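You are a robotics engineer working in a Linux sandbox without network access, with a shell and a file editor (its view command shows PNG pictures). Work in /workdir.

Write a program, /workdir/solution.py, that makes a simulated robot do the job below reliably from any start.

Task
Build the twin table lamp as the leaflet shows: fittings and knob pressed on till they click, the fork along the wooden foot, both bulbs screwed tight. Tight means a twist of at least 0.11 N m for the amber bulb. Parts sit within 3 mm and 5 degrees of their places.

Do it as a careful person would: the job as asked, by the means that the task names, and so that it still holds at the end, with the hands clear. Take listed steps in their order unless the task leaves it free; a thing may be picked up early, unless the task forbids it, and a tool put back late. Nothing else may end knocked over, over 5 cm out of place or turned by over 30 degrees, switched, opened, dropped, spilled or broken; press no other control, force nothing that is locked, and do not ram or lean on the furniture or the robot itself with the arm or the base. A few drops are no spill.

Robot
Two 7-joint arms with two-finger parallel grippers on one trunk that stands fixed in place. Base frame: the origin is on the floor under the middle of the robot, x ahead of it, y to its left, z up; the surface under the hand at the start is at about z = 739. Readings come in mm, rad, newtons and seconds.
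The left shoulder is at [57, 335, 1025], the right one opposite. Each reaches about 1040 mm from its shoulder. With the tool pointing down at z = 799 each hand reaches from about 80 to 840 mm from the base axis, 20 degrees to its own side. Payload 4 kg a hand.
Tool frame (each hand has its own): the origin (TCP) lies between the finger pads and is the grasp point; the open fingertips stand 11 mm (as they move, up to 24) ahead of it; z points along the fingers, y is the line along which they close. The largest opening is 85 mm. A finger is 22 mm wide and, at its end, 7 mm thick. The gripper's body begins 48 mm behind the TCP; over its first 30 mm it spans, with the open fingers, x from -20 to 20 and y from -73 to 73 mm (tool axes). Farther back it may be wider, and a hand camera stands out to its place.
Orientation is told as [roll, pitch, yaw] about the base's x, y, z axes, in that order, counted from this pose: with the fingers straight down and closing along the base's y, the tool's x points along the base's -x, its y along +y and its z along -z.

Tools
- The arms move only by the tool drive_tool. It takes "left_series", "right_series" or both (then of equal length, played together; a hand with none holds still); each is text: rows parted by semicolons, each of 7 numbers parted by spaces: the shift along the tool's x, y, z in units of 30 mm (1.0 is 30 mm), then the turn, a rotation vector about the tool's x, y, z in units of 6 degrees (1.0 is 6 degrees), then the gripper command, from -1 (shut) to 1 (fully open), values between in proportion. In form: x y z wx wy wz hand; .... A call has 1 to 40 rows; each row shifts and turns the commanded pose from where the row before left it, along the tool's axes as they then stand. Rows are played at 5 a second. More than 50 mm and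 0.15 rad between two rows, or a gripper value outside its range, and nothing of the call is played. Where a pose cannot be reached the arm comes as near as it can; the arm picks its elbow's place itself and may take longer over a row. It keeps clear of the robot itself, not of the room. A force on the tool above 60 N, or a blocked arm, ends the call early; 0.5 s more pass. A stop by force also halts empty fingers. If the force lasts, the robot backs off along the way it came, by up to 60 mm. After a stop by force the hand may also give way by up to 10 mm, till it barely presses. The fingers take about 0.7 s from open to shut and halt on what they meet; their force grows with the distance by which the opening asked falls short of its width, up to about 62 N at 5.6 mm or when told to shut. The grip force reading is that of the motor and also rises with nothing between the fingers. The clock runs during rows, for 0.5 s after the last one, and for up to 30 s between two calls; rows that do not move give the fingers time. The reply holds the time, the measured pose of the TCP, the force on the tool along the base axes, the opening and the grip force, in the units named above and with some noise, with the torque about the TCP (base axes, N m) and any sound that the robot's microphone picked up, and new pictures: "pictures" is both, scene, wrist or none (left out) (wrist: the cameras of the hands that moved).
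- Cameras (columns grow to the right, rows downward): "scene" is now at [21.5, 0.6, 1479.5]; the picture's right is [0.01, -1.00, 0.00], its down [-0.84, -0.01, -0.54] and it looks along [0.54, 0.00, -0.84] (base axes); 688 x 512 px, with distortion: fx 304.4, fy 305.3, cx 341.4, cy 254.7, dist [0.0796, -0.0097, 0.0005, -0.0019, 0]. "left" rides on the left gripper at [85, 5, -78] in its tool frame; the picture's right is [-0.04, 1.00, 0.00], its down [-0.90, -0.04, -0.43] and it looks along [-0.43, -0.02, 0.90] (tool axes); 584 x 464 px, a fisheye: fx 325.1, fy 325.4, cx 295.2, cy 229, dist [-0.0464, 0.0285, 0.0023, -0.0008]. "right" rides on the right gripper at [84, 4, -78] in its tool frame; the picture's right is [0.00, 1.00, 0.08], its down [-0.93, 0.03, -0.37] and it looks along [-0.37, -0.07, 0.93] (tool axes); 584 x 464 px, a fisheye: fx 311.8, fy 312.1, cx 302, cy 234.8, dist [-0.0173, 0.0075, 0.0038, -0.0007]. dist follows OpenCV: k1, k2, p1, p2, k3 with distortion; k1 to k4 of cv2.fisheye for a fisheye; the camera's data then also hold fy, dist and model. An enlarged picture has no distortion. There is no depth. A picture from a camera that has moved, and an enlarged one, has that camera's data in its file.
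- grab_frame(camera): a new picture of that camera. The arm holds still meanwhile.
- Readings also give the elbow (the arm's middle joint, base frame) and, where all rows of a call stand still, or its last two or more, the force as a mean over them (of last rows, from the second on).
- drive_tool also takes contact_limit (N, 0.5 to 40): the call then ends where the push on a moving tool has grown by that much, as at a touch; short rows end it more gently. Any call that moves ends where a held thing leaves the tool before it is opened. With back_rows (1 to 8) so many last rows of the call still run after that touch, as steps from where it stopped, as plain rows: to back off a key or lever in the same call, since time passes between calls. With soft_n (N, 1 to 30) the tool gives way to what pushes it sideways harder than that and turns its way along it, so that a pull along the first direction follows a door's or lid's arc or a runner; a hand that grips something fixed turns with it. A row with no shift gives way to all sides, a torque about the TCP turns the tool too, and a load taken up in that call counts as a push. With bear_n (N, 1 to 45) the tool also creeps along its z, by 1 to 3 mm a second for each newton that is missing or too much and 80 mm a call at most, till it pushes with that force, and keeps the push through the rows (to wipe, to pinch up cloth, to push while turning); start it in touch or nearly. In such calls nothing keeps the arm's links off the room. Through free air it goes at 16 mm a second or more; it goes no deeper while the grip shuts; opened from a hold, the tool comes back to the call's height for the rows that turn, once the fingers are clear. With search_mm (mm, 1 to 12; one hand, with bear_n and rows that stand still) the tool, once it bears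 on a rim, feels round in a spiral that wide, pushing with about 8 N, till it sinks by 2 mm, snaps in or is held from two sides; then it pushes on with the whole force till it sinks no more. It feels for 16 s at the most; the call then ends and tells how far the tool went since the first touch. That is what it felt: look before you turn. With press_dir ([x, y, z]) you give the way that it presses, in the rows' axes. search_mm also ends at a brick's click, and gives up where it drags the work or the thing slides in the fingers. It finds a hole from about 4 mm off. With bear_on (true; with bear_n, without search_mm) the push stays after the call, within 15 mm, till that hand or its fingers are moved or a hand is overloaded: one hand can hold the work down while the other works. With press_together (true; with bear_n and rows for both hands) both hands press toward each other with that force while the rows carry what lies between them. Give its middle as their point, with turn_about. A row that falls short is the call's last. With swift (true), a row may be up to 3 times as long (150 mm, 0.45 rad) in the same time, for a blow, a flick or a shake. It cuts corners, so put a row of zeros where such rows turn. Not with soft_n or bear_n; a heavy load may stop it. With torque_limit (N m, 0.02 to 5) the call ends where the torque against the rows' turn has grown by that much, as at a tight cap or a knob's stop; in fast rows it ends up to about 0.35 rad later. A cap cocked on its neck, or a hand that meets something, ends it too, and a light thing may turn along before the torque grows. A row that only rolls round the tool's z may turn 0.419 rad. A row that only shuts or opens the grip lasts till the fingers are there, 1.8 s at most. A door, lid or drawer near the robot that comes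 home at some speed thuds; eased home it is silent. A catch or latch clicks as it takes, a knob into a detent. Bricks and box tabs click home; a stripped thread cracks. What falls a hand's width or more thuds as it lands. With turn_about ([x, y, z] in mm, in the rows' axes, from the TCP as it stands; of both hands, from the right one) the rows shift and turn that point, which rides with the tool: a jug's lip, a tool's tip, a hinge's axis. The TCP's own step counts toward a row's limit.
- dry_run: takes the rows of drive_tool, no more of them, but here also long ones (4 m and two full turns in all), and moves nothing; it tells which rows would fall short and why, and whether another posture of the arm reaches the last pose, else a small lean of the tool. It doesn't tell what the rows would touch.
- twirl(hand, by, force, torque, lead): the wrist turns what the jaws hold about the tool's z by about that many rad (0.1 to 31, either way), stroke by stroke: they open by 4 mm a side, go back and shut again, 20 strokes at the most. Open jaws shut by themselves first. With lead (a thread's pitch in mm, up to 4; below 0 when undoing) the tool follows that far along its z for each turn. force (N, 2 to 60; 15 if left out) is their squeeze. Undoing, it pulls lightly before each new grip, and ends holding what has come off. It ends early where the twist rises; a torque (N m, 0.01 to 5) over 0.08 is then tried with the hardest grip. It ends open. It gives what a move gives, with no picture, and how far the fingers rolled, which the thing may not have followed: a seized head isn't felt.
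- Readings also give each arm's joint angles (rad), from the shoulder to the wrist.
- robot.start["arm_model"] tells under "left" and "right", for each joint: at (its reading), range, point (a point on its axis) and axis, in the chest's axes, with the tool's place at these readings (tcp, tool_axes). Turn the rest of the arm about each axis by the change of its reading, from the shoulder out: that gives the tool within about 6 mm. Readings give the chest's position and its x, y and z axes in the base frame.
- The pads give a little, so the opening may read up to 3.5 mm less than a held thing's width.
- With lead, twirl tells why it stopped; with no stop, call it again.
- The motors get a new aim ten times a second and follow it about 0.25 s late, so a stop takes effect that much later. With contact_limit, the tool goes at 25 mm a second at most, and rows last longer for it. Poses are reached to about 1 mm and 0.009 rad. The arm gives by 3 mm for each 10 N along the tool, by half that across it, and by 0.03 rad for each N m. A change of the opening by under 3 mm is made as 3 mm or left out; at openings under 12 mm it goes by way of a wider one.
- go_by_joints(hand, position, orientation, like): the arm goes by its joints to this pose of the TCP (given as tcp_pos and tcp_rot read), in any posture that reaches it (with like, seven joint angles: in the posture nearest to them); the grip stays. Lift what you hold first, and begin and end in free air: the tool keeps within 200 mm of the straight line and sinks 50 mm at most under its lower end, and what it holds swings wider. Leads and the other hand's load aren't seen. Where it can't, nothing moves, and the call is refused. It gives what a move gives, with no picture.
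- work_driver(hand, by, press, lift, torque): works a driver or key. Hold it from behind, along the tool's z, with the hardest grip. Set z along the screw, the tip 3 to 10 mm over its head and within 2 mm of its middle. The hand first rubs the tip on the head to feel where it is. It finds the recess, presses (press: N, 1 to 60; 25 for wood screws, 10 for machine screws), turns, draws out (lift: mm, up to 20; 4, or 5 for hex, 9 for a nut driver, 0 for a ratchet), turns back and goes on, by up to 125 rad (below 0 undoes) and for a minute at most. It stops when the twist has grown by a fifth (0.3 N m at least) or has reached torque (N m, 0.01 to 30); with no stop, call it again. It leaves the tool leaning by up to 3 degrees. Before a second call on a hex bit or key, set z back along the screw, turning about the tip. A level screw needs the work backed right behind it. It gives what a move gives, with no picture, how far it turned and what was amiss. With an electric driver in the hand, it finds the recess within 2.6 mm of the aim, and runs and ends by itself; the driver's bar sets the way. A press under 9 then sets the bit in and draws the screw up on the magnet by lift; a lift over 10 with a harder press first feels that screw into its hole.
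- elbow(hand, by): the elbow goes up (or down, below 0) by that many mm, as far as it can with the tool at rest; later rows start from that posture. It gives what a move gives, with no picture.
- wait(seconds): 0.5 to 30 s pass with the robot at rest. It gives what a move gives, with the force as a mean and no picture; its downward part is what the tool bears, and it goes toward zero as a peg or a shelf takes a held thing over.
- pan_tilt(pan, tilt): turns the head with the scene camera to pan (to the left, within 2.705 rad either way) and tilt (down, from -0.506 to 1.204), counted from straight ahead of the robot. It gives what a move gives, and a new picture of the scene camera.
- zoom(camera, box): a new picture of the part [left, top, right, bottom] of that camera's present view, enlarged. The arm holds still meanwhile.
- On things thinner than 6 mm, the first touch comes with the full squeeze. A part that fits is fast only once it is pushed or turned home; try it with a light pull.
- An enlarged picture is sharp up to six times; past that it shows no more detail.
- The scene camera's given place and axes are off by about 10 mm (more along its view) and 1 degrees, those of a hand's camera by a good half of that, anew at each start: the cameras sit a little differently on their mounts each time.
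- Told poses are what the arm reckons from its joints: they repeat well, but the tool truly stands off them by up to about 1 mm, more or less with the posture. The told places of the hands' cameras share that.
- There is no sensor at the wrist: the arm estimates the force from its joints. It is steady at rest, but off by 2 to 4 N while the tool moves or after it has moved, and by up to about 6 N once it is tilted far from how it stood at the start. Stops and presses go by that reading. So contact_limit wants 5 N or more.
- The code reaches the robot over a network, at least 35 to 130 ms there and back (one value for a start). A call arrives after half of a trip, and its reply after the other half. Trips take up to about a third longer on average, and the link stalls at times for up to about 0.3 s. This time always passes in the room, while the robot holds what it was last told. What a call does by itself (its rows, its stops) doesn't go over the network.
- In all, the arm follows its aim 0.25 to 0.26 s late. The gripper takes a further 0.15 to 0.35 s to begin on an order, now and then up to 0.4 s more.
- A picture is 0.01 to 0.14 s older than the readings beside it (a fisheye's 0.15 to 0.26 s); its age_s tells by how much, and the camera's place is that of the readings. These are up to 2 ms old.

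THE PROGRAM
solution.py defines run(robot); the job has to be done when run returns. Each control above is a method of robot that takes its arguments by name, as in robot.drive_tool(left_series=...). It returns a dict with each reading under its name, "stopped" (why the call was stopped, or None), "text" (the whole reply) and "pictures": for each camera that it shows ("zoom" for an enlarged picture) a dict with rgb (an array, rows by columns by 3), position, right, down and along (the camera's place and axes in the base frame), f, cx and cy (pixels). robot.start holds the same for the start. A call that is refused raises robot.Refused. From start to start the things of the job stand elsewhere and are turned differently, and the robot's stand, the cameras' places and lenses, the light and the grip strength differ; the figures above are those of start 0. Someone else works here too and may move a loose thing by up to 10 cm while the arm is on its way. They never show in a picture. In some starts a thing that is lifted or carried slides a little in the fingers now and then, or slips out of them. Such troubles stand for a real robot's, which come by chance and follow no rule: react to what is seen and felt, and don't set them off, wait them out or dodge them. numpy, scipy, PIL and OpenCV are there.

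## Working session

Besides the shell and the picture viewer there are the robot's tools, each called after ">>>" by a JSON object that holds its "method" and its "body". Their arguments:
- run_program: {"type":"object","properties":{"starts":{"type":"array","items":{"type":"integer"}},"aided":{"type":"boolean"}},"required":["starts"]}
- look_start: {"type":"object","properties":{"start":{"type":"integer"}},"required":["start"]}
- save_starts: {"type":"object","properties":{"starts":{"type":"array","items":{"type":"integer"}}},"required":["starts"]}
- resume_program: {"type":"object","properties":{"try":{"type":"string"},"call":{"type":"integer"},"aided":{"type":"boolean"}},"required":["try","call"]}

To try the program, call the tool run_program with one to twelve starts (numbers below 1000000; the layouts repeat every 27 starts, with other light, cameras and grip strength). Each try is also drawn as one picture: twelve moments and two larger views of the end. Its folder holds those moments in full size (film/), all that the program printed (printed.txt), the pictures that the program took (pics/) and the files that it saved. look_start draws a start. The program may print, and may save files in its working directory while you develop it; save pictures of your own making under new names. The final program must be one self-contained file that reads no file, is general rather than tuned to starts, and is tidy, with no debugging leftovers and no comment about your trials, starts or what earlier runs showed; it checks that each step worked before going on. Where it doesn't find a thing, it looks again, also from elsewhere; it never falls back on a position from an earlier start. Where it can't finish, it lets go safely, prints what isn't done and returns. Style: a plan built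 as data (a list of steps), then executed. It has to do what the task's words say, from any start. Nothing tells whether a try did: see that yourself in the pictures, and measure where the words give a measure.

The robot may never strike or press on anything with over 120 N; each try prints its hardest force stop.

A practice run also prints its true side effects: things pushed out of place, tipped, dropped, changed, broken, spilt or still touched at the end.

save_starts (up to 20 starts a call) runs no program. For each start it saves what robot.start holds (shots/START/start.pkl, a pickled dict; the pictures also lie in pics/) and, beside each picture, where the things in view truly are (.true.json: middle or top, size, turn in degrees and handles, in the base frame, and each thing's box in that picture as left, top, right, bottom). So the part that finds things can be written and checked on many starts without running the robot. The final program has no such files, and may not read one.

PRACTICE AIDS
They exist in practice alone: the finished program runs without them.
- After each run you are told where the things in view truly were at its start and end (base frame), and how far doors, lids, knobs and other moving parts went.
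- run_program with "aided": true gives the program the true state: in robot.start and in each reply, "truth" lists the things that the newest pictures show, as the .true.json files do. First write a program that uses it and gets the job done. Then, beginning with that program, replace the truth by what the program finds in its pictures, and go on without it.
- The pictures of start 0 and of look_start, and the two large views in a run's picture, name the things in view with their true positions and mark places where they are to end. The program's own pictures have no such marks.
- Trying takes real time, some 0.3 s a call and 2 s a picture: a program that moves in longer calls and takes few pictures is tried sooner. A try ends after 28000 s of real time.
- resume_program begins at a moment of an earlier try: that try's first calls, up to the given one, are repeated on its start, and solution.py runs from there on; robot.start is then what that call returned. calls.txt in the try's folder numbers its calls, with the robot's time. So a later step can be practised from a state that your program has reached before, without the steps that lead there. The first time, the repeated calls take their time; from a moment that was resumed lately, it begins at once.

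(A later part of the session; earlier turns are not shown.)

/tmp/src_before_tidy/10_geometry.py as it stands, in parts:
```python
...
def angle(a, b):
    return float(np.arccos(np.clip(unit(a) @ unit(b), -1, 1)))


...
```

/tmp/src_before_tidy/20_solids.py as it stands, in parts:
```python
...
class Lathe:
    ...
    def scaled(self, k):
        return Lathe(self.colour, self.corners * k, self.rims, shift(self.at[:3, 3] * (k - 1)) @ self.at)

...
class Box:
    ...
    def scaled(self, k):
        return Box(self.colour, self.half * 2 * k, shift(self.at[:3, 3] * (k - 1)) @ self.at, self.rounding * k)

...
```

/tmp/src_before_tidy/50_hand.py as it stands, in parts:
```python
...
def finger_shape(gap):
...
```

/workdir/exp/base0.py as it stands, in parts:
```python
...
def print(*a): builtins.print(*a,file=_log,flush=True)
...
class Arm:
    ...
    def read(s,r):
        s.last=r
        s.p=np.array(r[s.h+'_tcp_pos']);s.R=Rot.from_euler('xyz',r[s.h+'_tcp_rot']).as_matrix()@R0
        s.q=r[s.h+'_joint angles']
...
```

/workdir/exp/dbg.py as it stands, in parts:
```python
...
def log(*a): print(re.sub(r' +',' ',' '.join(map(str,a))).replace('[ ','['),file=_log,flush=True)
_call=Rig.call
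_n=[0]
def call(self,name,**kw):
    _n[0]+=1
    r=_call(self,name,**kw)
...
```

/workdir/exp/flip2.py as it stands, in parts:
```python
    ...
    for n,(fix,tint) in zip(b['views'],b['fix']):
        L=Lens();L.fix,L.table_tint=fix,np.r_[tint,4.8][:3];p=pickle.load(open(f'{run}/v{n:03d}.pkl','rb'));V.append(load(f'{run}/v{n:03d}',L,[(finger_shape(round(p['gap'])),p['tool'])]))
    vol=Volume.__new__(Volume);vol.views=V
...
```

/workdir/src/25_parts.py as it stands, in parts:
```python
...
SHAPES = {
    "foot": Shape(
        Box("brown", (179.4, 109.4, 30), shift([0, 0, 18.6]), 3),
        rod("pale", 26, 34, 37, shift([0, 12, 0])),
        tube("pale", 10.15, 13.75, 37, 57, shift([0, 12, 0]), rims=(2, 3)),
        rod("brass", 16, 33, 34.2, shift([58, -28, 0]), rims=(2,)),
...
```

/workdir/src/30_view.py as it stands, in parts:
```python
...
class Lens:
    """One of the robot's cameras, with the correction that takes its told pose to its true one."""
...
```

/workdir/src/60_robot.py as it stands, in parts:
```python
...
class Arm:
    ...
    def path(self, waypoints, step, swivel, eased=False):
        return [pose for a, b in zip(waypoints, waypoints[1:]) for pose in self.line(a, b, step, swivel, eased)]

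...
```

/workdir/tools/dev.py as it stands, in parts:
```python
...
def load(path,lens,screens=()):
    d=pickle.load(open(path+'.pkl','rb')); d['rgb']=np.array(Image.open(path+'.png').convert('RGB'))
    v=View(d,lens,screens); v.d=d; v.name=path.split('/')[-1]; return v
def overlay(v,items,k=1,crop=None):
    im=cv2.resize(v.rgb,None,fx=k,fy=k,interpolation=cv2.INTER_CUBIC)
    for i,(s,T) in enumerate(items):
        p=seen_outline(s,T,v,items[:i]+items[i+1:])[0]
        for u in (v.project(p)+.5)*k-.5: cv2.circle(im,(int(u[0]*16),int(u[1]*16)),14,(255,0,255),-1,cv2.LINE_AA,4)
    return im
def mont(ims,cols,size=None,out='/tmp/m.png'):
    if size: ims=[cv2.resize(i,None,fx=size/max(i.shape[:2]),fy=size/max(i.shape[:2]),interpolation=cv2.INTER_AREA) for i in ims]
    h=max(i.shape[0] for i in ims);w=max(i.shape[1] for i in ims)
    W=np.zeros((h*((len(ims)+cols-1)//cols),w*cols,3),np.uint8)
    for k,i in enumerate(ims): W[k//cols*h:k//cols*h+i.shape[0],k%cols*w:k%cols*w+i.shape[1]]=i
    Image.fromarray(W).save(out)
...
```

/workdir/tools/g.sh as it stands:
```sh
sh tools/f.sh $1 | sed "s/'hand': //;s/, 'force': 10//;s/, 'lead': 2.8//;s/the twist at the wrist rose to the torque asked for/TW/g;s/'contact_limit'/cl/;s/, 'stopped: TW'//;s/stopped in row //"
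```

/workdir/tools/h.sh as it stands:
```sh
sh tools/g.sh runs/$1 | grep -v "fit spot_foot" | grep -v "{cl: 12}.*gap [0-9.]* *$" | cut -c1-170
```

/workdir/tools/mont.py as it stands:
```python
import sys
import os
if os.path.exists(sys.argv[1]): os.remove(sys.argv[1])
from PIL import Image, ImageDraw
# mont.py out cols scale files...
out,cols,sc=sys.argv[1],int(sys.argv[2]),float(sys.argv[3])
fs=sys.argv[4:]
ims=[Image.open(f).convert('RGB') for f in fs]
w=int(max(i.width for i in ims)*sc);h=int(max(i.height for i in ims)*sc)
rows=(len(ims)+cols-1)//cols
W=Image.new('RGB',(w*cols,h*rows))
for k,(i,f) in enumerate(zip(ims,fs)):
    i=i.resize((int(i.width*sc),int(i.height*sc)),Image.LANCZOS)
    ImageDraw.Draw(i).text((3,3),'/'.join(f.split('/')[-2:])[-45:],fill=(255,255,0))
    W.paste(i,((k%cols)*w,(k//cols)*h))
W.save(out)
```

```bash
cd /workdir; cat > /tmp/w.py <<'EOF'
exec(open('/workdir/tools/dev.py').read())
from collections import defaultdict
R=defaultdict(list)
for run in sorted(glob.glob('runs/0[234]*_*')):
    if not os.path.exists(run+'/fits.pkl'): continue
    s,F=pickle.load(open(run+'/fits.pkl','rb'))
    F=[f for f in F if f[0]=='sight_load']
    for i,(a,b) in enumerate(zip(F,F[1:])):
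        if a[2]==b[2]:
            tilt=np.degrees(angle(a[4][:3,2],b[4][:3,2]))
            R[a[1]].append(f"{run[5:8]}/{run.split('start')[1]}#{a[2][0]} {a[5]:.2f}>{b[5]:.2f} {tilt:.0f}d") if b[5]>a[5] and b[5]>.38 and tilt>2.5 else R[a[1]+'-same'].append(1)
for k,x in R.items(): print(k,len(x),*(x if 'same' not in k else []),sep=' | ')
EOF
python /tmp/w.py
```

```text
bulb-same | 32
shade-same | 21
bulb | 31 | 020/32#285 0.51>0.69 4d | 020/35#267 0.54>0.65 3d | 020/35#299 0.53>0.62 3d | 023/38#300 0.49>0.69 4d | 023/38#303 0.54>0.60 4d | 023/54#230 0.51>0.61 4d | 023/54#280 0.50>0.59 4d | 023/58#263 0.50>0.67 3d | 023/58#314 0.46>0.63 4d | 023/60#431 0.54>0.60 4d | 024/55#330 0.50>0.58 4d | 024/56#382 0.37>0.73 3d | 024/56#451 0.51>0.55 4d | 024/63#300 0.49>0.57 4d | 028/56#305 0.40>0.47 4d | 028/56#330 0.47>0.66 5d | 028/83#535 0.52>0.62 5d | 028/84#377 0.45>0.63 4d | 028/89#392 0.40>0.46 5d | 028/89#468 0.49>0.52 4d | 034/140#399 0.53>0.75 4d | 034/190#360 0.48>0.72 4d | 034/194#331 0.50>0.74 3d | 034/194#396 0.47>0.75 5d | 034/83#442 0.50>0.63 3d | 035/116#371 0.49>0.51 13d | 035/192#361 0.54>0.66 10d | 035/83#278 0.54>0.69 5d | 035/83#405 0.50>0.76 4d | 036/118#703 0.42>0.51 23d | 040/15#525 0.54>0.80 4d
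stem-same | 10
stem | 2 | 023/60#110 0.54>0.59 5d | 023/60#112 0.53>0.58 5d
cap | 6 | 028/84#155 0.53>0.61 18d | 034/162#168 0.53>0.54 13d | 034/194#247 0.50>0.58 3d | 036/112#623 0.49>0.52 6d | 040/17#192 0.53>0.55 14d | 040/17#271 0.34>0.63 13d
fork-same | 3
cap-same | 3
knob-same | 1
knob | 1 | 036/117#165 0.52>0.57 23d
holder | 1 | 040/12#318 0.45>0.54 14d
```

```bash
cd /workdir && cat > /tmp/w.py <<'EOF'
exec(open('/workdir/tools/dev.py').read())
ims=[]
for a in "028/84#155 034/162#168 036/117#165 040/12#318 035/116#371 035/192#361".split():
    r,n=a.split('#');n=int(n);run='runs/%s_start%s'%tuple(r.split('/'));scale,F=pickle.load(open(run+'/fits.pkl','rb'))
    L=Lens();v=load(f'{run}/v{n:03d}',L);L.fix=v.d['fix'];v.screens=[(finger_shape(round(v.d['gap'])),v.d['tool'])]
    v.rgb=(255*(v.rgb/255.)**.55).astype(np.uint8)
    print(a,[(f[2][0],round(f[5],2)) for f in F if f[0]=='sight_load' and abs(f[2][0]-n)<16])
    for who,kind,vs,g,pose,m in [f for f in F if f[2] and f[2][-1]==n]:
        im=overlay(v,[(SHAPES[kind].scaled(scale),pose)]);cv2.putText(im,f'{a} {m:.2f}',(5,30),0,1,(255,255,0),2);ims.append(im)
mont(ims,4,400)
EOF
python /tmp/w.py; sh tools/h.sh 040_start12 | awk '/STEP press_on second holder/,/STEP screw_in first/' | head -60
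```

```text
028/84#155 [(155, np.float64(0.53)), (155, np.float64(0.61)), (158, np.float64(0.58)), (161, np.float64(0.58))]
034/162#168 [(168, np.float64(0.53)), (168, np.float64(0.54)), (171, np.float64(0.53)), (171, np.float64(0.5)), (174, np.float64(0.52)), (174, np.float64(0.49))]
036/117#165 [(165, np.float64(0.52)), (165, np.float64(0.57))]
040/12#318 [(318, np.float64(0.45)), (318, np.float64(0.54)), (323, np.float64(0.57)), (326, np.float64(0.56))]
035/116#371 [(371, np.float64(0.49)), (371, np.float64(0.51))]
035/192#361 [(361, np.float64(0.54)), (361, np.float64(0.66))]
STEP press_on second holder call 214 cpu 69
way 266 left cost 0.3 width 27 lean 0 0 [670.7 115.6 785.9] [467.5 -28.7 934.2]
fit sight holder [222] d [0. 0.2 0. ] rot [0. 0. 0.] m 0.84
fit sight holder [224] d [0.1 0.2 0.1] rot [0. 0. 0.] m 0.83
 #225 l {cl: 8} t 424.8 [670.2 115.5 786.3] F [-0.3 1.3 0.7] gap 38.9 
fit sight_load holder [228] d [-0.1 1.1 -0.3] rot [0. 0. 0.] m 0.79
fit sight_load holder [233] d [-0. 0.3 0.5] rot [0.1 -0.1 0. ] m 0.77
fit sight_seat fork [234] d [0.4 0.3 0.1] rot [0. 0. -0.3] m 0.86
fit sight_load holder [236] d [0.3 -0. -0.3] rot [0. 0.1 -0. ] m 0.79
fit sight_seat fork [234, 237] d [0.3 0.3 0.2] rot [0. 0. -0.2] m 0.78
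togo 17.9 side [0.5 0.2]
 #239 l {cl: 6} t 442.4 [467.8 -27.8 946.2] F [-1.5 1.3 1.3] gap 27.1 6 (left hand): TOUCH 
togo 11.7 side [0.5 0.2]
 #241 l {'bear_n': 20} t 444.5 [467.7 -29.2 939.3] F [-4.6 1.8 18.5] gap 27.1 
 #242 l {'bear_n': 1} t 446.3 [467.6 -27.6 940.4] F [-1.4 -2. 1. ] gap 27.1 
togo 5.9 side [0. 0.4]
 #243 l {'bear_n': 14} t 448.1 [467.8 -28.6 939.8] F [-4. 0.6 14.9] gap 27.1 
 #244 l {'bear_n': 22} t 449.9 [467.8 -29.3 939. ] F [-5.5 1.5 22.7] gap 27.1 
 #245 l {'bear_n': 1} t 451.7 [467.9 -28.1 939.9] F [-1.4 -0.4 -0.1] gap 27.1 
togo 5.4 side [0.5 0.5]
 #247 l t 456.5 [468.2 -27.9 1001.7] F [-2.6 0.7 -1.9] gap 38.9 ['heard: thud']
fit leave_in_seat holder [248] d [-2.1 2.6 6.8] rot [0.4 -0.2 -0. ] m 0.11
TROUBLE the second holder does not show in its seat
fit fit foot [281, 302] d [-1.6 -0.9 0. ] rot [0. 0. -0.8] m 0.63
fit follow ? [281, 302] d [0.8 -0.5 0. ] rot [0. 0. -0.5] m 0.45
fit update holder [277, 281] d [-3. -2.8 6.9] rot [0.2 -0.1 -0. ] m 0.09
way 307 left cost 0.7 width 27 lean 0 0 [582.7 -29.8 785.9] [465.4 -29.5 934.2]
fit sight holder [310] d [-3.6 3.2 -0. ] rot [0. 0. -0.] m 0.45
fit sight holder [312] d [-0.3 -0. -0. ] rot [0. 0. -0.] m 0.47
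 #313 l {cl: 8} t 601.5 [580.3 -27.3 788.5] F [0.4 1. 3.8] gap 39.1 
fit sight_load holder [318] d [2. -0.3 1. ] rot [-0. 0.6 0. ] m 0.45
fit sight_load holder [318] d [-11.8 -0.4 5. ] rot [0.3 -13.7 -0. ] m 0.54
fit sight_load holder [323] d [-0.2 -0.2 0.1] rot [0. -0.6 0. ] m 0.57
fit sight_seat fork [324] d [-0. 0.8 0.1] rot [0. 0. 0.5] m 0.86
fit sight_load holder [326] d [-0. -0.5 0.1] rot [0. -0.2 -0. ] m 0.56
fit sight_seat fork [324, 327] d [0. 0.8 0.1] rot [0. 0. 0.4] m 0.81
togo 17.9 side [-0.3 0.2]
 #329 l {cl: 6} t 620.7 [464.9 -27.6 952.6] F [-3.1 1.3 -0.3] gap 26.8 6 (left hand): TOUCH 
togo 10.6 side [-0.1 -0.1]
 #331 l {'bear_n': 20} t 622.8 [465. -28.6 951.7] F [-8. 2.6 19.9] gap 26.8 
 #332 l {'bear_n': 1} t 624.6 [464.5 -27.7 952.4] F [-2.6 -0.5 2. ] gap 26.8 
togo 10.4 side [0.1 0.3]
 #333 l {'bear_n': 14} t 626.4 [464.7 -28.2 952. ] F [-6.1 0.5 14.1] gap 26.8 
 #334 l {'bear_n': 22} t 628.2 [464.9 -28.9 951.7] F [-8. 1.5 21.8] gap 26.8 
 #335 l {'bear_n': 1} t 630.0 [464.7 -27.6 952.6] F [-2.3 -0.8 1.4] gap 26.8 
togo 10.6 side [0.1 0. ]
 #336 l t 631.6 [464.5 -27.8 951.4] F [-2.3 0.5 -0.1] gap 39.1 ['heard: thud']
fit leave_in_seat holder [338] d [3.1 -1. 6.9] rot [0.2 -0.1 -0. ] m 0.11
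TROUBLE the second holder does not show in its seat
fit fit foot [382, 361] d [0.4 -0.8 0. ] rot [0. 0. -0.2] m 0.59
fit follow ? [382, 380] d [-0.3 0.1 0. ] rot [0. 0. 0.3] m 0.50
fit update holder [363, 371] d [-2.9 -1. 14. ] rot [-0.8 0.3 0. ] m 0.10
way 211 None
way 211 None
way 211 None
way 211 right cost 6.9 width 20 lean -23 43 [557.1 -75.4 795.3] [500. -256.2 777.6]
way 211 right cost 6.9 width 20 lean -23 43 [557.1 -75.4 795.3] [484.4 -198. 777.6]
way 211 left cost 3.0 width 20 lean 0 0 [552. -72.5 796.5] [395. -165. 796.5]
fit sight holder [392] d [0.7 0.8 0. ] rot [0. -0. -0.] m 0.63
fit sight holder [394] d [-0.2 -0.9 0. ] rot [0. -0. -0.] m 0.63
```

View /tmp/m.png

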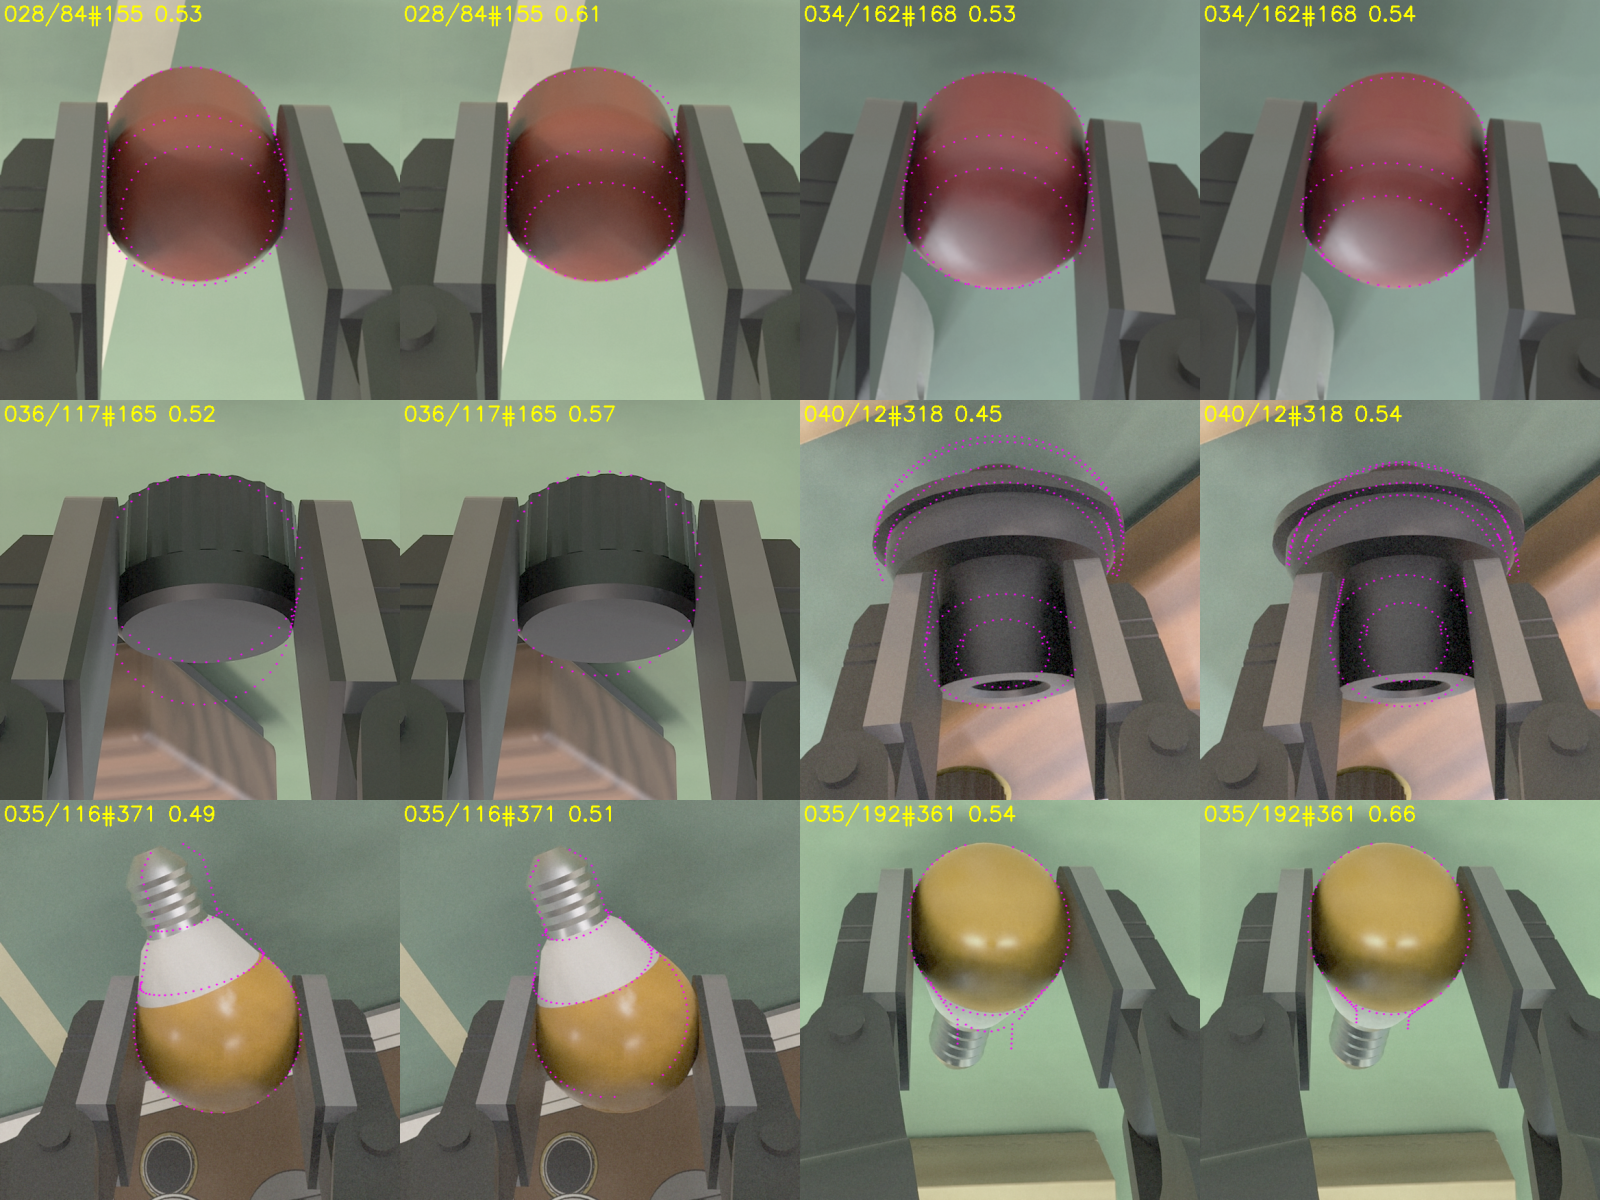

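```bash
cd /workdir && grep -E "^ #(23[5-9]|24[0-9]) " runs/040_start12/log.txt | cut -c1-200; grep -n -E "STEP|snap|thud" runs/040_start12/log.txt | cut -c1-150 | head -30; python tools/mont.py /tmp/m.png 3 0.8 runs/040_start12/v234.png runs/040_start12/v236.png runs/040_start12/v237.png runs/040_start12/v240.png runs/040_start12/v248.png runs/040_start12/v249.png
```

```text
 #235 l t 439.1 [467.2 -27.7 957.7] F [-1.9 1.6 -0.9] gap 27.1 J [0.8 0.6 0.1 1.3 -0. 1.2 0.1] 
 #238 l t 440.6 [467.8 -27.8 952.4] F [-1.2 1.1 0.1] gap 27.1 J [0.8 0.6 0.1 1.3 -0. 1.2 0.1] 
 #239 l {'contact_limit': 6} t 442.4 [467.8 -27.8 946.2] F [-1.5 1.3 1.3] gap 27.1 J [0.8 0.6 0.1 1.3 -0. 1.2 0.1] stopped in row 6 (left hand): TOUCH 
 #241 l {'bear_n': 20} t 444.5 [467.7 -29.2 939.3] F [-4.6 1.8 18.5] gap 27.1 J [0.8 0.6 0.1 1.3 -0. 1.2 0.1] 
 #242 l {'bear_n': 1} t 446.3 [467.6 -27.6 940.4] F [-1.4 -2. 1. ] gap 27.1 J [0.8 0.6 0.1 1.3 -0. 1.2 0.1] 
 #243 l {'bear_n': 14} t 448.1 [467.8 -28.6 939.8] F [-4. 0.6 14.9] gap 27.1 J [0.8 0.6 0.1 1.3 -0. 1.2 0.1] 
 #244 l {'bear_n': 22} t 449.9 [467.8 -29.3 939. ] F [-5.5 1.5 22.7] gap 27.1 J [0.8 0.6 0.1 1.3 -0. 1.2 0.1] 
 #245 l {'bear_n': 1} t 451.7 [467.9 -28.1 939.9] F [-1.4 -0.4 -0.1] gap 27.1 J [0.8 0.6 0.1 1.3 -0. 1.2 0.1] 
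 #246 l t 453.7 [468.7 -26.9 938.9] F [0.4 1.1 -2.4] gap 38.9 J [0.8 0.6 0.1 1.3 -0. 1.2 0.1] 
 #247 l t 456.5 [468.2 -27.9 1001.7] F [-2.6 0.7 -1.9] gap 38.9 J [0.8 0.6 0.1 1.2 -0. 1.4 0.1] ['heard: thud']
4:STEP press_on knob call 3 cpu 0
75: #83 r {'bear_n': 14} t 186.6 [543.4 69.4 797.5] F [-7.3 -3.7 15. ] gap 27.1 J [0.6 1. -0.3 1.1 0.3 1.1 -0.1] ['heard: snap']
81:STEP press_on stem call 87 cpu 46
108: #110 l {'bear_n': 9, 'search_mm': 3} t 232.2 [488.7 29.2 850. ] F [-0.2 0. 1.1] gap 19.2 J [0.6 0.7 -0. 1.5 0. 0.9 -0.1] stopped in row 6 (left h
115:STEP press_on fork call 115 cpu 51
144: #140 l {'bear_n': 22} t 275.5 [485.5 31. 907.2] F [-7. 5.7 22. ] gap 19.2 J [0.6 0.5 0. 1.8 -0. 0.6 0. ] ['heard: snap']
150:STEP press_on cap call 144 cpu 54
178: #169 r {'bear_n': 14} t 325.5 [488.1 29.2 907.1] F [-2.4 -1.1 13.4] gap 25.9 J [0.5 0.7 -0.4 1.3 0.3 1.2 -0.1] ['heard: snap']
184:STEP press_on first holder call 173 cpu 62
227: #212 l {'bear_n': 35} t 398.2 [510.9 87.2 952.6] F [-7.1 5.3 35.3] gap 0.0 J [0.5 0.6 0.1 1.4 -0. 1.2 0.1] ['heard: snap']
230:STEP press_on second holder call 214 cpu 69
268: #247 l t 456.5 [468.2 -27.9 1001.7] F [-2.6 0.7 -1.9] gap 38.9 J [0.8 0.6 0.1 1.2 -0. 1.4 0.1] ['heard: thud']
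347: #336 l t 631.6 [464.5 -27.8 951.4] F [-2.3 0.5 -0.1] gap 39.1 J [1.1 0.5 0.5 1.6 -0.3 0.9 0.3] ['heard: thud']
500: #478 l {'bear_n': 35} t 928.0 [465.9 -32.9 952.4] F [-7.8 1. 34.8] gap 0.0 J [1.1 0.7 0.8 1.3 -0.5 1.3 0.4] ['heard: snap']
503:STEP screw_in first bulb call 480 cpu 133
586:STEP screw_in second bulb call 558 cpu 141
663:STEP set_on first shade call 630 cpu 146
696:STEP set_on second shade call 659 cpu 151
724:STEP straighten fork call 683 cpu 153
```

View /tmp/m.png

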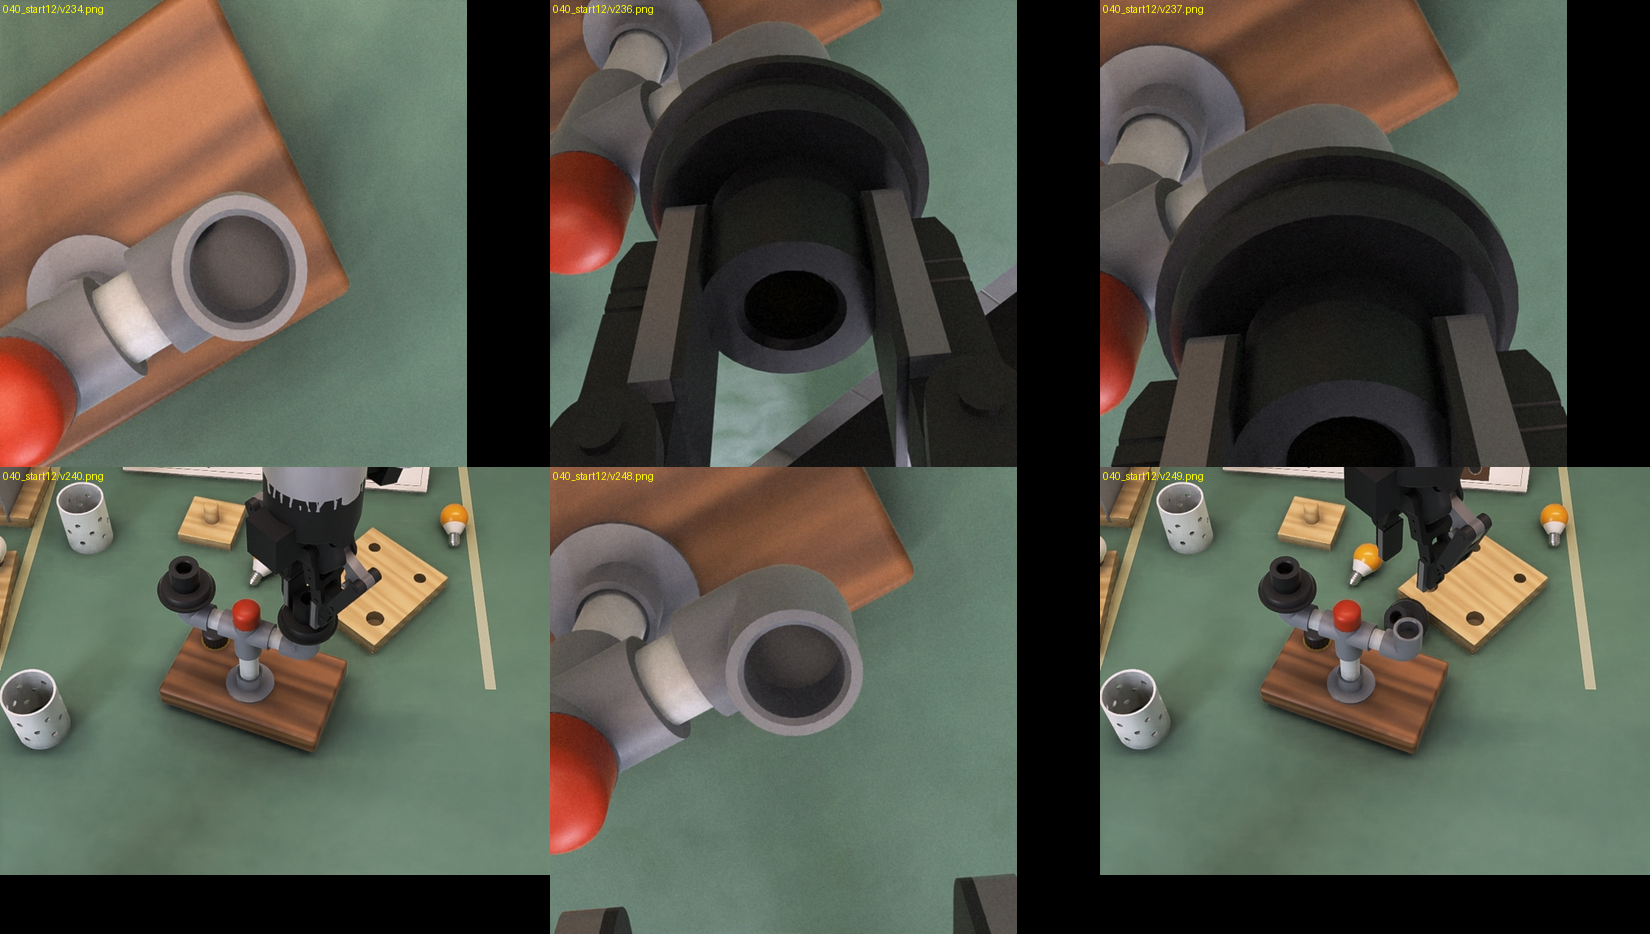

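```bash
cd /workdir && cat > /tmp/w.py <<'EOF'
import glob,re,sys
from collections import defaultdict
R=defaultdict(list)
for run in sorted(glob.glob('runs/02[3-8]*_*')+glob.glob('runs/0[34]*_*')):
    try: t=open(run+'/log.txt').read()
    except: continue
    for blk in t.split('STEP ')[1:]:
        if not blk.startswith('press_on'): continue
        kind=blk.split(' call')[0].split()[-1];o=[]
        for l in blk.split('\n'):
            if l.startswith('togo'): o.append(l.split()[1])
            m=re.search(r"'bear_n': (\d+)(, 'search)?",l)
            if m and m[1]!='1': o.append(('S' if m[2] else 'b' if 'gap 0.0' not in l else 'F')+m[1])
            if 'snap' in l and 'heard' in l: o.append('*')
            if 'thud' in l: o.append('THUD')
            if 'leave_in_seat' in l: o.append('L'+l.split()[-1])
        R[kind].append((run[5:8]+'/'+run.split('start')[1],o))
for k in sys.argv[1:]:
    print(k)
    for r,o in R[k]: print('  ',r,*o[1:22])
EOF
python /tmp/w.py holder | cut -c1-130
```

```text
holder
   023/34 9.5 b14 b22 3.7 L0.78 F25 F35 *
   023/34 9.2 b14 b22 3.6 L0.80 F25 *
   023/37 5.2 b14 b22 * -0.4 L0.79
   023/37 6.2 b14 b22 * -0.4 L0.80
   023/38 3.3 b14 * 0.2 L0.81
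   023/38 1.6 b14 * -1.4 L0.80
   023/54 4.9 b14 * 2.3 L0.81
   023/54 4.2 b14 * -0.2 L0.84
   023/58 10.0 b14 b22 3.4 L0.81 F25 *
   023/58 10.2 b14 b22 3.0 L0.78 F25 *
   023/60 5.4 b14 * 0.1 L0.25
   023/60 4.3 b14 * -0.2 L0.79
   024/34 8.8 b14 b22 3.8 L0.80 F25 *
   024/34 9.1 b14 b22 3.4 L0.80 F25 *
   024/55 2.4 b14 * -0.1 L0.80
   024/55 4.0 b14 * 0.3 L0.77
   024/56 6.4 b14 b22 0.7 L0.80 F25 F35 *
   024/56 13.0 b20 5.4 b14 b22 5.4 L0.80 F25 F35 *
   024/60 10.0 b20 * -0.5 -0.4 L0.80
   024/60 3.0 b14 * -0.7 L0.79
   024/63 11.0 b20 6.9 b14 b22 3.3 L0.78 F25 F35 *
   024/63 10.8 b20 6.5 b14 b22 6.1 L0.83 F25 F35 *
   028/34 9.1 b14 b22 4.2 L0.79 F25 F35 *
   028/34 8.9 b14 b22 3.1 L0.80 F25 *
   028/56 7.3 b14 b22 1.6 L0.81 F25 F35 *
   028/56 10.8 b20 5.4 b14 b22 4.6 L0.79 F25 F35 *
   028/83 11.4 b20 6.7 b14 b22 6.0 L0.80 F25 F35 *
   028/83 7.9 b14 b22 * -1.6 L0.64
   028/84 10.3 b20 4.7 b14 b22 4.2 L0.83 F25 F35 *
   028/84 10.2 b20 4.4 b14 b22 3.9 L0.84 F25 F35 *
   028/86 9.6 b14 b22 4.2 L0.79 F25 F35 *
   028/86 10.9 b20 6.1 b14 b22 5.6 L0.85 F25 F35 *
   028/89 9.6 b14 b22 4.7 L0.78 F25 F35 *
   028/89 9.5 b14 b22 4.5 L0.81 F25 F35 *
   034/140 6.5 b14 b22 * -0.9 L0.78
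   034/140 4.2 b14 * -0.7 L0.79
   034/141 4.7 b14 b22 * -0.5 L0.81
   034/141 4.2 b14 * -0.6 L0.81
   034/162 8.5 b14 b22 3.1 L0.74 F25 F35 *
   034/162 9.0 b14 b22 3.3 L0.74 F25 F35 *
   034/190 7.0 b14 b22 * -1.1 L0.78
   034/190 7.3 b14 b22 * 0.1 L0.79
   034/194 3.3 b14 * -0.1 L0.78
   034/194 4.1 b14 * -0.7 L0.80
   034/83 11.4 b20 5.7 b14 b22 5.0 L0.79 F25 F35 *
   034/83 8.5 b14 b22 * -2.3 L0.80
   035/108 9.7 b14 b22 5.4 L0.76 F25 F35 *
   035/108 9.0 b14 b22 4.9 L0.84 F25 F35 *
   035/116 8.7 b14 b22 3.9 L0.84 F25 F35 *
   035/116 9.2 b14 b22 3.8 L0.83 F25 F35 *
   035/146 8.4 b14 b22 2.8 L0.77 F25 F35 *
   035/146 9.0 b14 b22 4.4 L0.76 F25 F35 *
   035/192 9.3 b14 b22 4.2 L0.85 F25 F35 *
   035/192 9.8 b14 b22 4.4 L0.84 F25 F35 *
   035/218 9.5 b14 b22 4.0 L0.76 F25 F35 *
   035/218 9.5 b14 b22 2.8 L0.83 F25 F35 *
   035/83 10.5 b20 5.1 b14 b22 4.8 L0.80 F25 F35 *
   035/83 8.5 b14 b22 * -1.0 L0.80
   036/112 17.6 6.8 b14 b22 2.0 L0.55 F25 *
   036/112 14.1 b20 13.5 S9 7.9 b14 b22 3.0 L0.73 F25 F35 F45 F45 F25 F35 F45 F45 F25 F35 F45 F45
   036/118 7.7 b14 * -1.0 L0.80
   036/118 9.0 b14 * -0.5 L0.81
   040/12 10.1 b14 b22 5.4 L0.78 F25 F35 *
   040/12 11.7 b20 5.9 b14 b22 5.4 THUD L0.11 17.9 10.6 b20 10.4 b14 b22 10.6 THUD L0.11 17.0 11.7 b20 5.9
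   040/15 10.2 b20 5.9 b14 b22 5.6 L0.83 F25 F35 *
   040/15 10.5 b20 6.1 b14 b22 5.4 L0.85 F25 F35 *
```

```bash
cd /workdir && cp /tmp/w.py tools/depths.py; for k in cap knob stem fork; do python tools/depths.py $k | grep -E "^[a-z]|F25|S9" | cut -c1-110 | awk '{printf "%s |", $0} END {print ""}' | sed 's/   */ /g'; done; cat > /tmp/w.py <<'EOF'
exec(open('/workdir/tools/dev.py').read())
from collections import defaultdict
R=defaultdict(dict)
for run in sorted(glob.glob('runs/028_*')+glob.glob('runs/03[45]_*')+glob.glob('runs/040_*')):
    if not os.path.exists(run+'/fits.pkl'): continue
    s,F=pickle.load(open(run+'/fits.pkl','rb'))
    for f in F:
        if f[0] in('sight','sight_load','leave_in_seat'): R[f[0],f[1]][run,f[2][0]]=max(f[5],R[f[0],f[1]].get((run,f[2][0]),0))
for k in sorted(R): print(k,len(R[k]),np.percentile(list(R[k].values()),[0,3,10,50,90]))
EOF
python /tmp/w.py;  sh tools/h.sh 040_start17 | awk '/STEP press_on cap/,/STEP press_on first/' | head -52
```

```text
cap | 024/55 1.7 b14 b22 1.5 L0.62 F25 F35 * | 024/56 1.1 b14 b22 1.2 L0.65 F25 * | 024/60 0.3 b14 b22 0.3 L0.55 F25 F35 * | 028/84 5.1 b14 b22 5.1 L0.43 F25 * | 028/89 0.9 b14 b22 0.8 L0.68 F25 * | 034/141 0.0 b14 b22 0.2 L0.58 F25 F35 * | 034/162 7.0 b14 b22 2.3 L0.62 F25 * | 035/218 0.4 b14 b22 0.1 L0.65 F25 F35 * | 036/118 9.9 b20 9.1 S9 0.6 b14 * -1.0 L0.66 | 040/17 5.4 b14 b22 2.5 L0.54 F25 F35 F45 F45 F25 F35 F45 F45 |
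knob | 023/34 0.2 b14 b22 0.3 L0.85 F25 F35 * | 023/37 0.7 b14 b22 0.7 L0.92 F25 F35 * | 023/38 1.1 b14 b22 1.6 L0.84 F25 F35 * | 023/54 1.4 b14 b22 1.3 L0.90 F25 F35 * | 023/60 0.8 b14 b22 0.9 L0.88 F25 * | 024/34 0.7 b14 b22 0.7 L0.88 F25 F35 * | 024/55 0.7 b14 b22 0.7 L0.90 F25 F35 * | 024/60 1.2 b14 b22 2.2 L0.89 F25 * | 028/34 0.7 b14 b22 0.7 L0.84 F25 F35 * | 028/83 10.0 b20 12.4 S9 3.2 b14 b22 2.0 L0.78 F25 F35 F45 * | 028/86 7.3 b14 b22 1.8 L0.89 F25 F35 F45 * | 028/89 0.2 b14 b22 1.1 L0.83 F25 F35 * | 034/140 0.8 b14 b22 0.7 L0.88 F25 F35 * | 034/162 0.6 b14 b22 0.5 L0.84 F25 F35 * | 034/194 0.8 b14 b22 0.9 L0.89 F25 F35 * | 034/83 9.9 b20 12.7 S9 1.3 b14 b22 1.3 L0.75 F25 F35 F45 * | 035/116 1.0 b14 b22 1.0 L0.84 F25 F35 * | 035/192 0.5 b14 b22 1.2 L0.93 F25 * | 035/218 8.8 b20 9.1 S9 0.6 b14 b22 1.5 L0.81 F25 F35 * | 035/83 8.1 b14 b22 2.9 L0.78 F25 F35 F45 * | 036/112 0.7 b14 b22 0.5 L0.84 F25 F35 * | 036/115 0.8 b14 b22 2.9 L0.85 F25 F35 F45 * | 036/117 10.8 b20 10.8 S9 10.7 15.6 10.7 b20 10.6 S9 10.6 15.1 10.9 b20 10.9 S9 11.2 14.3 10.5 b20 10.5 | 040/15 0.7 b14 b22 1.6 L0.85 F25 F35 F45 * | 040/17 0.8 b14 b22 -1.9 L0.88 F25 F35 F45 * |
stem | 023/34 2.0 b14 b22 2.1 L0.84 F25 F35 * | 023/37 16.3 b20 17.0 S9 1.4 b14 b22 1.3 L0.79 F25 F35 F45 * | 023/38 15.4 b14 b22 16.4 L0.79 F25 F35 * | 023/58 2.0 b14 b22 2.1 L0.87 F25 F35 * | 023/60 14.5 b14 b22 14.0 L0.74 F25 F35 F45 F45 * | 024/34 2.3 b14 b22 2.3 L0.81 F25 F35 * | 024/56 17.7 b20 17.9 S9 0.6 b14 b22 0.6 L0.83 F25 * | 024/60 14.9 b14 b22 15.0 L0.76 F25 F35 * | 024/63 1.3 b14 b22 1.3 L0.85 F25 F35 * | 028/34 2.3 b14 b22 2.2 L0.81 F25 F35 * | 028/56 16.7 b20 1.1 b14 b22 1.1 L0.83 F25 * | 028/83 17.6 b20 18.9 S9 4.8 b14 b22 * -0.0 L0.83 | 028/86 1.9 b14 b22 3.6 L0.85 F25 F35 * | 028/89 1.4 b14 b22 2.5 L0.80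 F25 F35 * | 034/140 1.1 b14 b22 1.1 L0.84 F25 * | 034/162 15.2 b14 b22 15.1 L0.85 F25 F35 * | 034/190 -0.4 b14 b22 -0.3 L0.85 F25 * | 034/194 1.4 b14 b22 1.3 L0.85 F25 F35 * | 034/83 18.4 b20 19.0 S9 3.3 b14 b22 * -0.2 L0.83 | 035/108 1.8 b14 b22 1.9 L0.83 F25 F35 * | 035/192 2.7 b14 b22 3.2 L0.77 F25 F35 * | 035/218 15.8 b14 b22 2.7 L0.83 F25 F35 F45 * | 035/83 17.0 b20 17.1 S9 3.4 b14 b22 * -0.3 L0.84 | 036/112 1.2 b14 b22 1.1 L0.88 F25 F35 F45 F45 | 036/118 23.6 18.6 b20 3.8 b14 b22 3.8 L0.72 F25 F35 * | 037/112 F35 F45 F45 F25 F35 F45 F45 F25 F35 F45 F45 | 038/112 F35 F45 F45 24.0 18.1 b20 18.3 S9 1.9 b14 b22 1.9 L0.72 F25 F35 * | 040/12 16.7 b20 16.7 S9 * -0.6 L0.85 | 040/15 2.8 b14 b22 3.8 L0.84 F25 * | 040/17 15.1 b14 b22 7.1 L0.80 F25 * |
fork | 023/34 1.7 b14 b22 1.7 L0.82 F25 F35 * | 023/37 2.3 b14 b22 2.9 L0.75 F25 F35 F45 * | 023/54 1.0 b14 b22 1.8 L0.77 F25 * | 023/58 1.0 b14 b22 2.7 L0.76 F25 * | 023/60 1.5 b14 b22 1.9 L0.68 F25 F35 * | 024/34 2.6 b14 b22 2.2 L0.40 F25 F35 * | 024/56 3.0 b14 b22 3.1 L0.80 F25 F35 * | 024/60 1.4 b14 b22 1.4 L0.70 F25 F35 * | 024/63 1.7 b14 b22 3.6 L0.79 F25 F35 * | 028/34 7.5 1.9 b14 b22 1.9 L0.82 F25 F35 * | 028/56 6.6 2.1 b14 b22 2.1 L0.80 F25 F35 * | 028/86 7.2 3.0 b14 b22 4.2 L0.83 F25 * | 028/89 7.0 1.3 b14 b22 1.3 L0.78 F25 F35 * | 035/116 7.0 1.5 b14 b22 1.6 L0.82 F25 F35 * | 035/146 6.7 2.6 b14 b22 2.8 L0.87 F25 F35 * | 035/218 7.1 0.6 b14 b22 0.5 L0.83 F25 F35 * | 036/112 23.5 6.9 2.3 b14 b22 2.5 L0.79 F25 F35 F45 F45 | 040/17 6.5 0.8 b14 b22 1.3 L0.81 F25 F35 * |
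('leave_in_seat', 'bulb') 39 [0.54 0.55 0.57 0.77 0.89]
('leave_in_seat', 'cap') 21 [0.43 0.49 0.55 0.6  0.65]
('leave_in_seat', 'fork') 21 [0.72 0.73 0.75 0.8  0.83]
('leave_in_seat', 'holder') 42 [0.11 0.23 0.74 0.8  0.84]
('leave_in_seat', 'knob') 21 [0.75 0.77 0.78 0.85 0.9 ]
('leave_in_seat', 'shade') 36 [0.64 0.67 0.72 0.81 0.87]
('leave_in_seat', 'stem') 21 [0.77 0.79 0.8  0.84 0.85]
('sight', 'bulb') 109 [0.35 0.46 0.64 0.72 0.8 ]
('sight', 'cap') 57 [0.   0.31 0.39 0.61 0.66]
('sight', 'foot') 10 [0.54 0.55 0.57 0.73 0.82]
('sight', 'fork') 52 [0.69 0.71 0.73 0.78 0.81]
('sight', 'holder') 239 [0.   0.5  0.61 0.77 0.83]
('sight', 'knob') 56 [0.59 0.69 0.77 0.85 0.89]
('sight', 'shade') 79 [0.01 0.5  0.64 0.74 0.86]
('sight', 'stem') 55 [0.42 0.65 0.7  0.8  0.85]
('sight_load', 'bulb') 132 [0.43 0.51 0.56 0.7  0.83]
('sight_load', 'cap') 65 [0.52 0.53 0.57 0.63 0.68]
('sight_load', 'fork') 102 [0.47 0.56 0.64 0.7  0.77]
('sight_load', 'holder') 128 [0.54 0.65 0.69 0.76 0.8 ]
('sight_load', 'knob') 63 [0.59 0.63 0.72 0.81 0.85]
('sight_load', 'shade') 112 [0.49 0.51 0.57 0.71 0.84]
('sight_load', 'stem') 63 [0.55 0.56 0.57 0.65 0.73]
STEP press_on cap call 179 cpu 59
way 397 left cost 1.8 width 26 lean 8 8 [364.2 88.6 762.6] [667.5 19. 901.5]
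fit sight cap [183] d [4.5 0.2 -0. ] rot [0. -0. -0.] m 0.59
fit sight cap [185] d [-0.2 0.1 -0. ] rot [0. -0. -0.] m 0.60
 #186 l {cl: 8} t 369.8 [368.3 88.5 762.9] F [2.4 0.1 0.4] gap 38.1 
fit sight_load cap [189] d [0. 1.5 0.4] rot [-0. -0.1 0. ] m 0.56
fit sight_load cap [192] d [-0.3 -0.1 0. ] rot [0. -0. -0.] m 0.53
fit sight_load cap [192] d [2. 0.1 -0.7] rot [0. 13.7 0. ] m 0.55
fit sight_seat fork [193] d [0.2 -0.6 -0.2] rot [0. 0. -0.1] m 0.74
 #194 l t 382.5 [664.7 21.7 924. ] F [0.9 1.8 -0.5] gap 24.8 ['left hand out of reach, approached as far as the arm can: row 6 (row 6: the arm is stretched; short by 4.0 
TROUBLE the left arm stopped short: out of reach
 #204 l {cl: 5} t 399.9 [353.7 119.9 765.2] F [0.8 0.5 -0.2] gap 24.8 13 (left hand): TOUCH 
fit fit foot [238, 251] d [3.2 2.1 0. ] rot [0. 0. -0.9] m 0.49
fit fit foot [238, 251] d [1.9 2.1 0. ] rot [0. 0. 1.] m 0.53
fit fit foot [238, 251] d [2.1 1.8 0. ] rot [0. 0. 0.9] m 0.31
fit follow ? [251, 244] d [-2.6 -1.8 0. ] rot [0. 0. 0.6] m 0.69
fit update cap [251, 244] d [-3.7 1.3 -1.1] rot [-1.2 0.9 -0. ] m 0.00
way 381 left cost 1.9 width 26 lean 8 8 [347.1 120.6 762.6] [668.2 20.1 901.5]
fit sight cap [265] d [2.9 -0.9 -0. ] rot [0. -0. 0.] m 0.59
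fit sight cap [267] d [0.3 -0.1 -0. ] rot [0. -0. 0.] m 0.57
 #268 l {cl: 8} t 549.6 [351.3 119.4 762.7] F [2.2 0. -0.2] gap 38.1 
fit sight_load cap [271] d [-0.3 0.7 -0.3] rot [-0. -0.1 -0. ] m 0.34
fit sight_load cap [271] d [-0.2 2.7 1.5] rot [0. 12.9 -0. ] m 0.63
fit sight_load cap [274] d [0.3 -0.2 0.3] rot [-0. -0. -0.] m 0.62
fit sight_seat fork [275] d [0.8 0.7 -0.1] rot [0. 0. -0.2] m 0.78
fit sight_load cap [277] d [-0.6 0.2 -0.5] rot [0. -0.1 0. ] m 0.62
fit sight_seat fork [275, 278] d [0.7 0.4 0.2] rot [0. 0. -0.1] m 0.68
togo 15.0 side [0.2 0.2]
 #281 l {cl: 6} t 566.0 [670.4 24.3 908.1] F [2.5 0.9 0.2] gap 24.8 7 (left hand): TOUCH 
togo 5.4 side [-0.2 0.5]
 #283 l {'bear_n': 14} t 567.9 [670.7 24.1 905.2] F [1.3 1.8 13.1] gap 24.8 
 #284 l {'bear_n': 22} t 569.6 [670.9 24.2 904.8] F [-1.4 2.9 22. ] gap 24.8 
 #285 l {'bear_n': 1} t 571.4 [670.6 24.3 905.2] F [2.7 0.9 1.2] gap 24.8 
togo 2.5 side [-0.2 0.8]
fit leave_in_seat cap [288] d [0.6 1.8 3.7] rot [0. 0.7 -0. ] m 0.54
fit sight cap [292] d [-0.5 2.1 -0. ] rot [0. 0. -0.] m 0.38
TROUBLE the cap is not where it was
fit fit foot [338, 336] d [-3.1 -5.2 0. ] rot [0. 0. 0.8] m 0.46
fit fit foot [342, 336] d [0.4 -1.6 0. ] rot [0. 0. 0.7] m 0.45
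fit fit foot [342, 336] d [0.2 -2.3 0. ] rot [0. 0. 0.5] m 0.26
fit follow ? [336, 342] d [2.4 5. 0. ] rot [0. 0. -0.9] m 0.63
fit update cap [304, 302] d [0.4 0.7 3. ] rot [-3. 1. 0.] m 0.48
fit sight cap [346] d [0.9 2.3 0. ] rot [0. 0. 0.] m 0.36
TROUBLE the cap is not where it was
fit fit foot [394, 392] d [0.5 3. 0. ] rot [0. 0. 0.3] m 0.54
fit follow ? [392, 394] d [0.8 -2.4 0. ] rot [0. 0. -0.3] m 0.62
fit update cap [392, 400] d [1.2 1.4 4.9] rot [-4.8 -2.4 -0. ] m 0.53
fit sight cap [406] d [-0.5 3. -0. ] rot [0. 0. 0.] m 0.28
TROUBLE the cap is not where it was
fit fit foot [439, 458] d [2.1 1.2 0. ] rot [0. 0. -0.5] m 0.47
fit fit foot [439, 452] d [0.6 0.7 0. ] rot [0. 0. 0.3] m 0.49
fit fit foot [439, 452] d [0.9 1.2 0. ] rot [0. 0. 0.5] m 0.31
```

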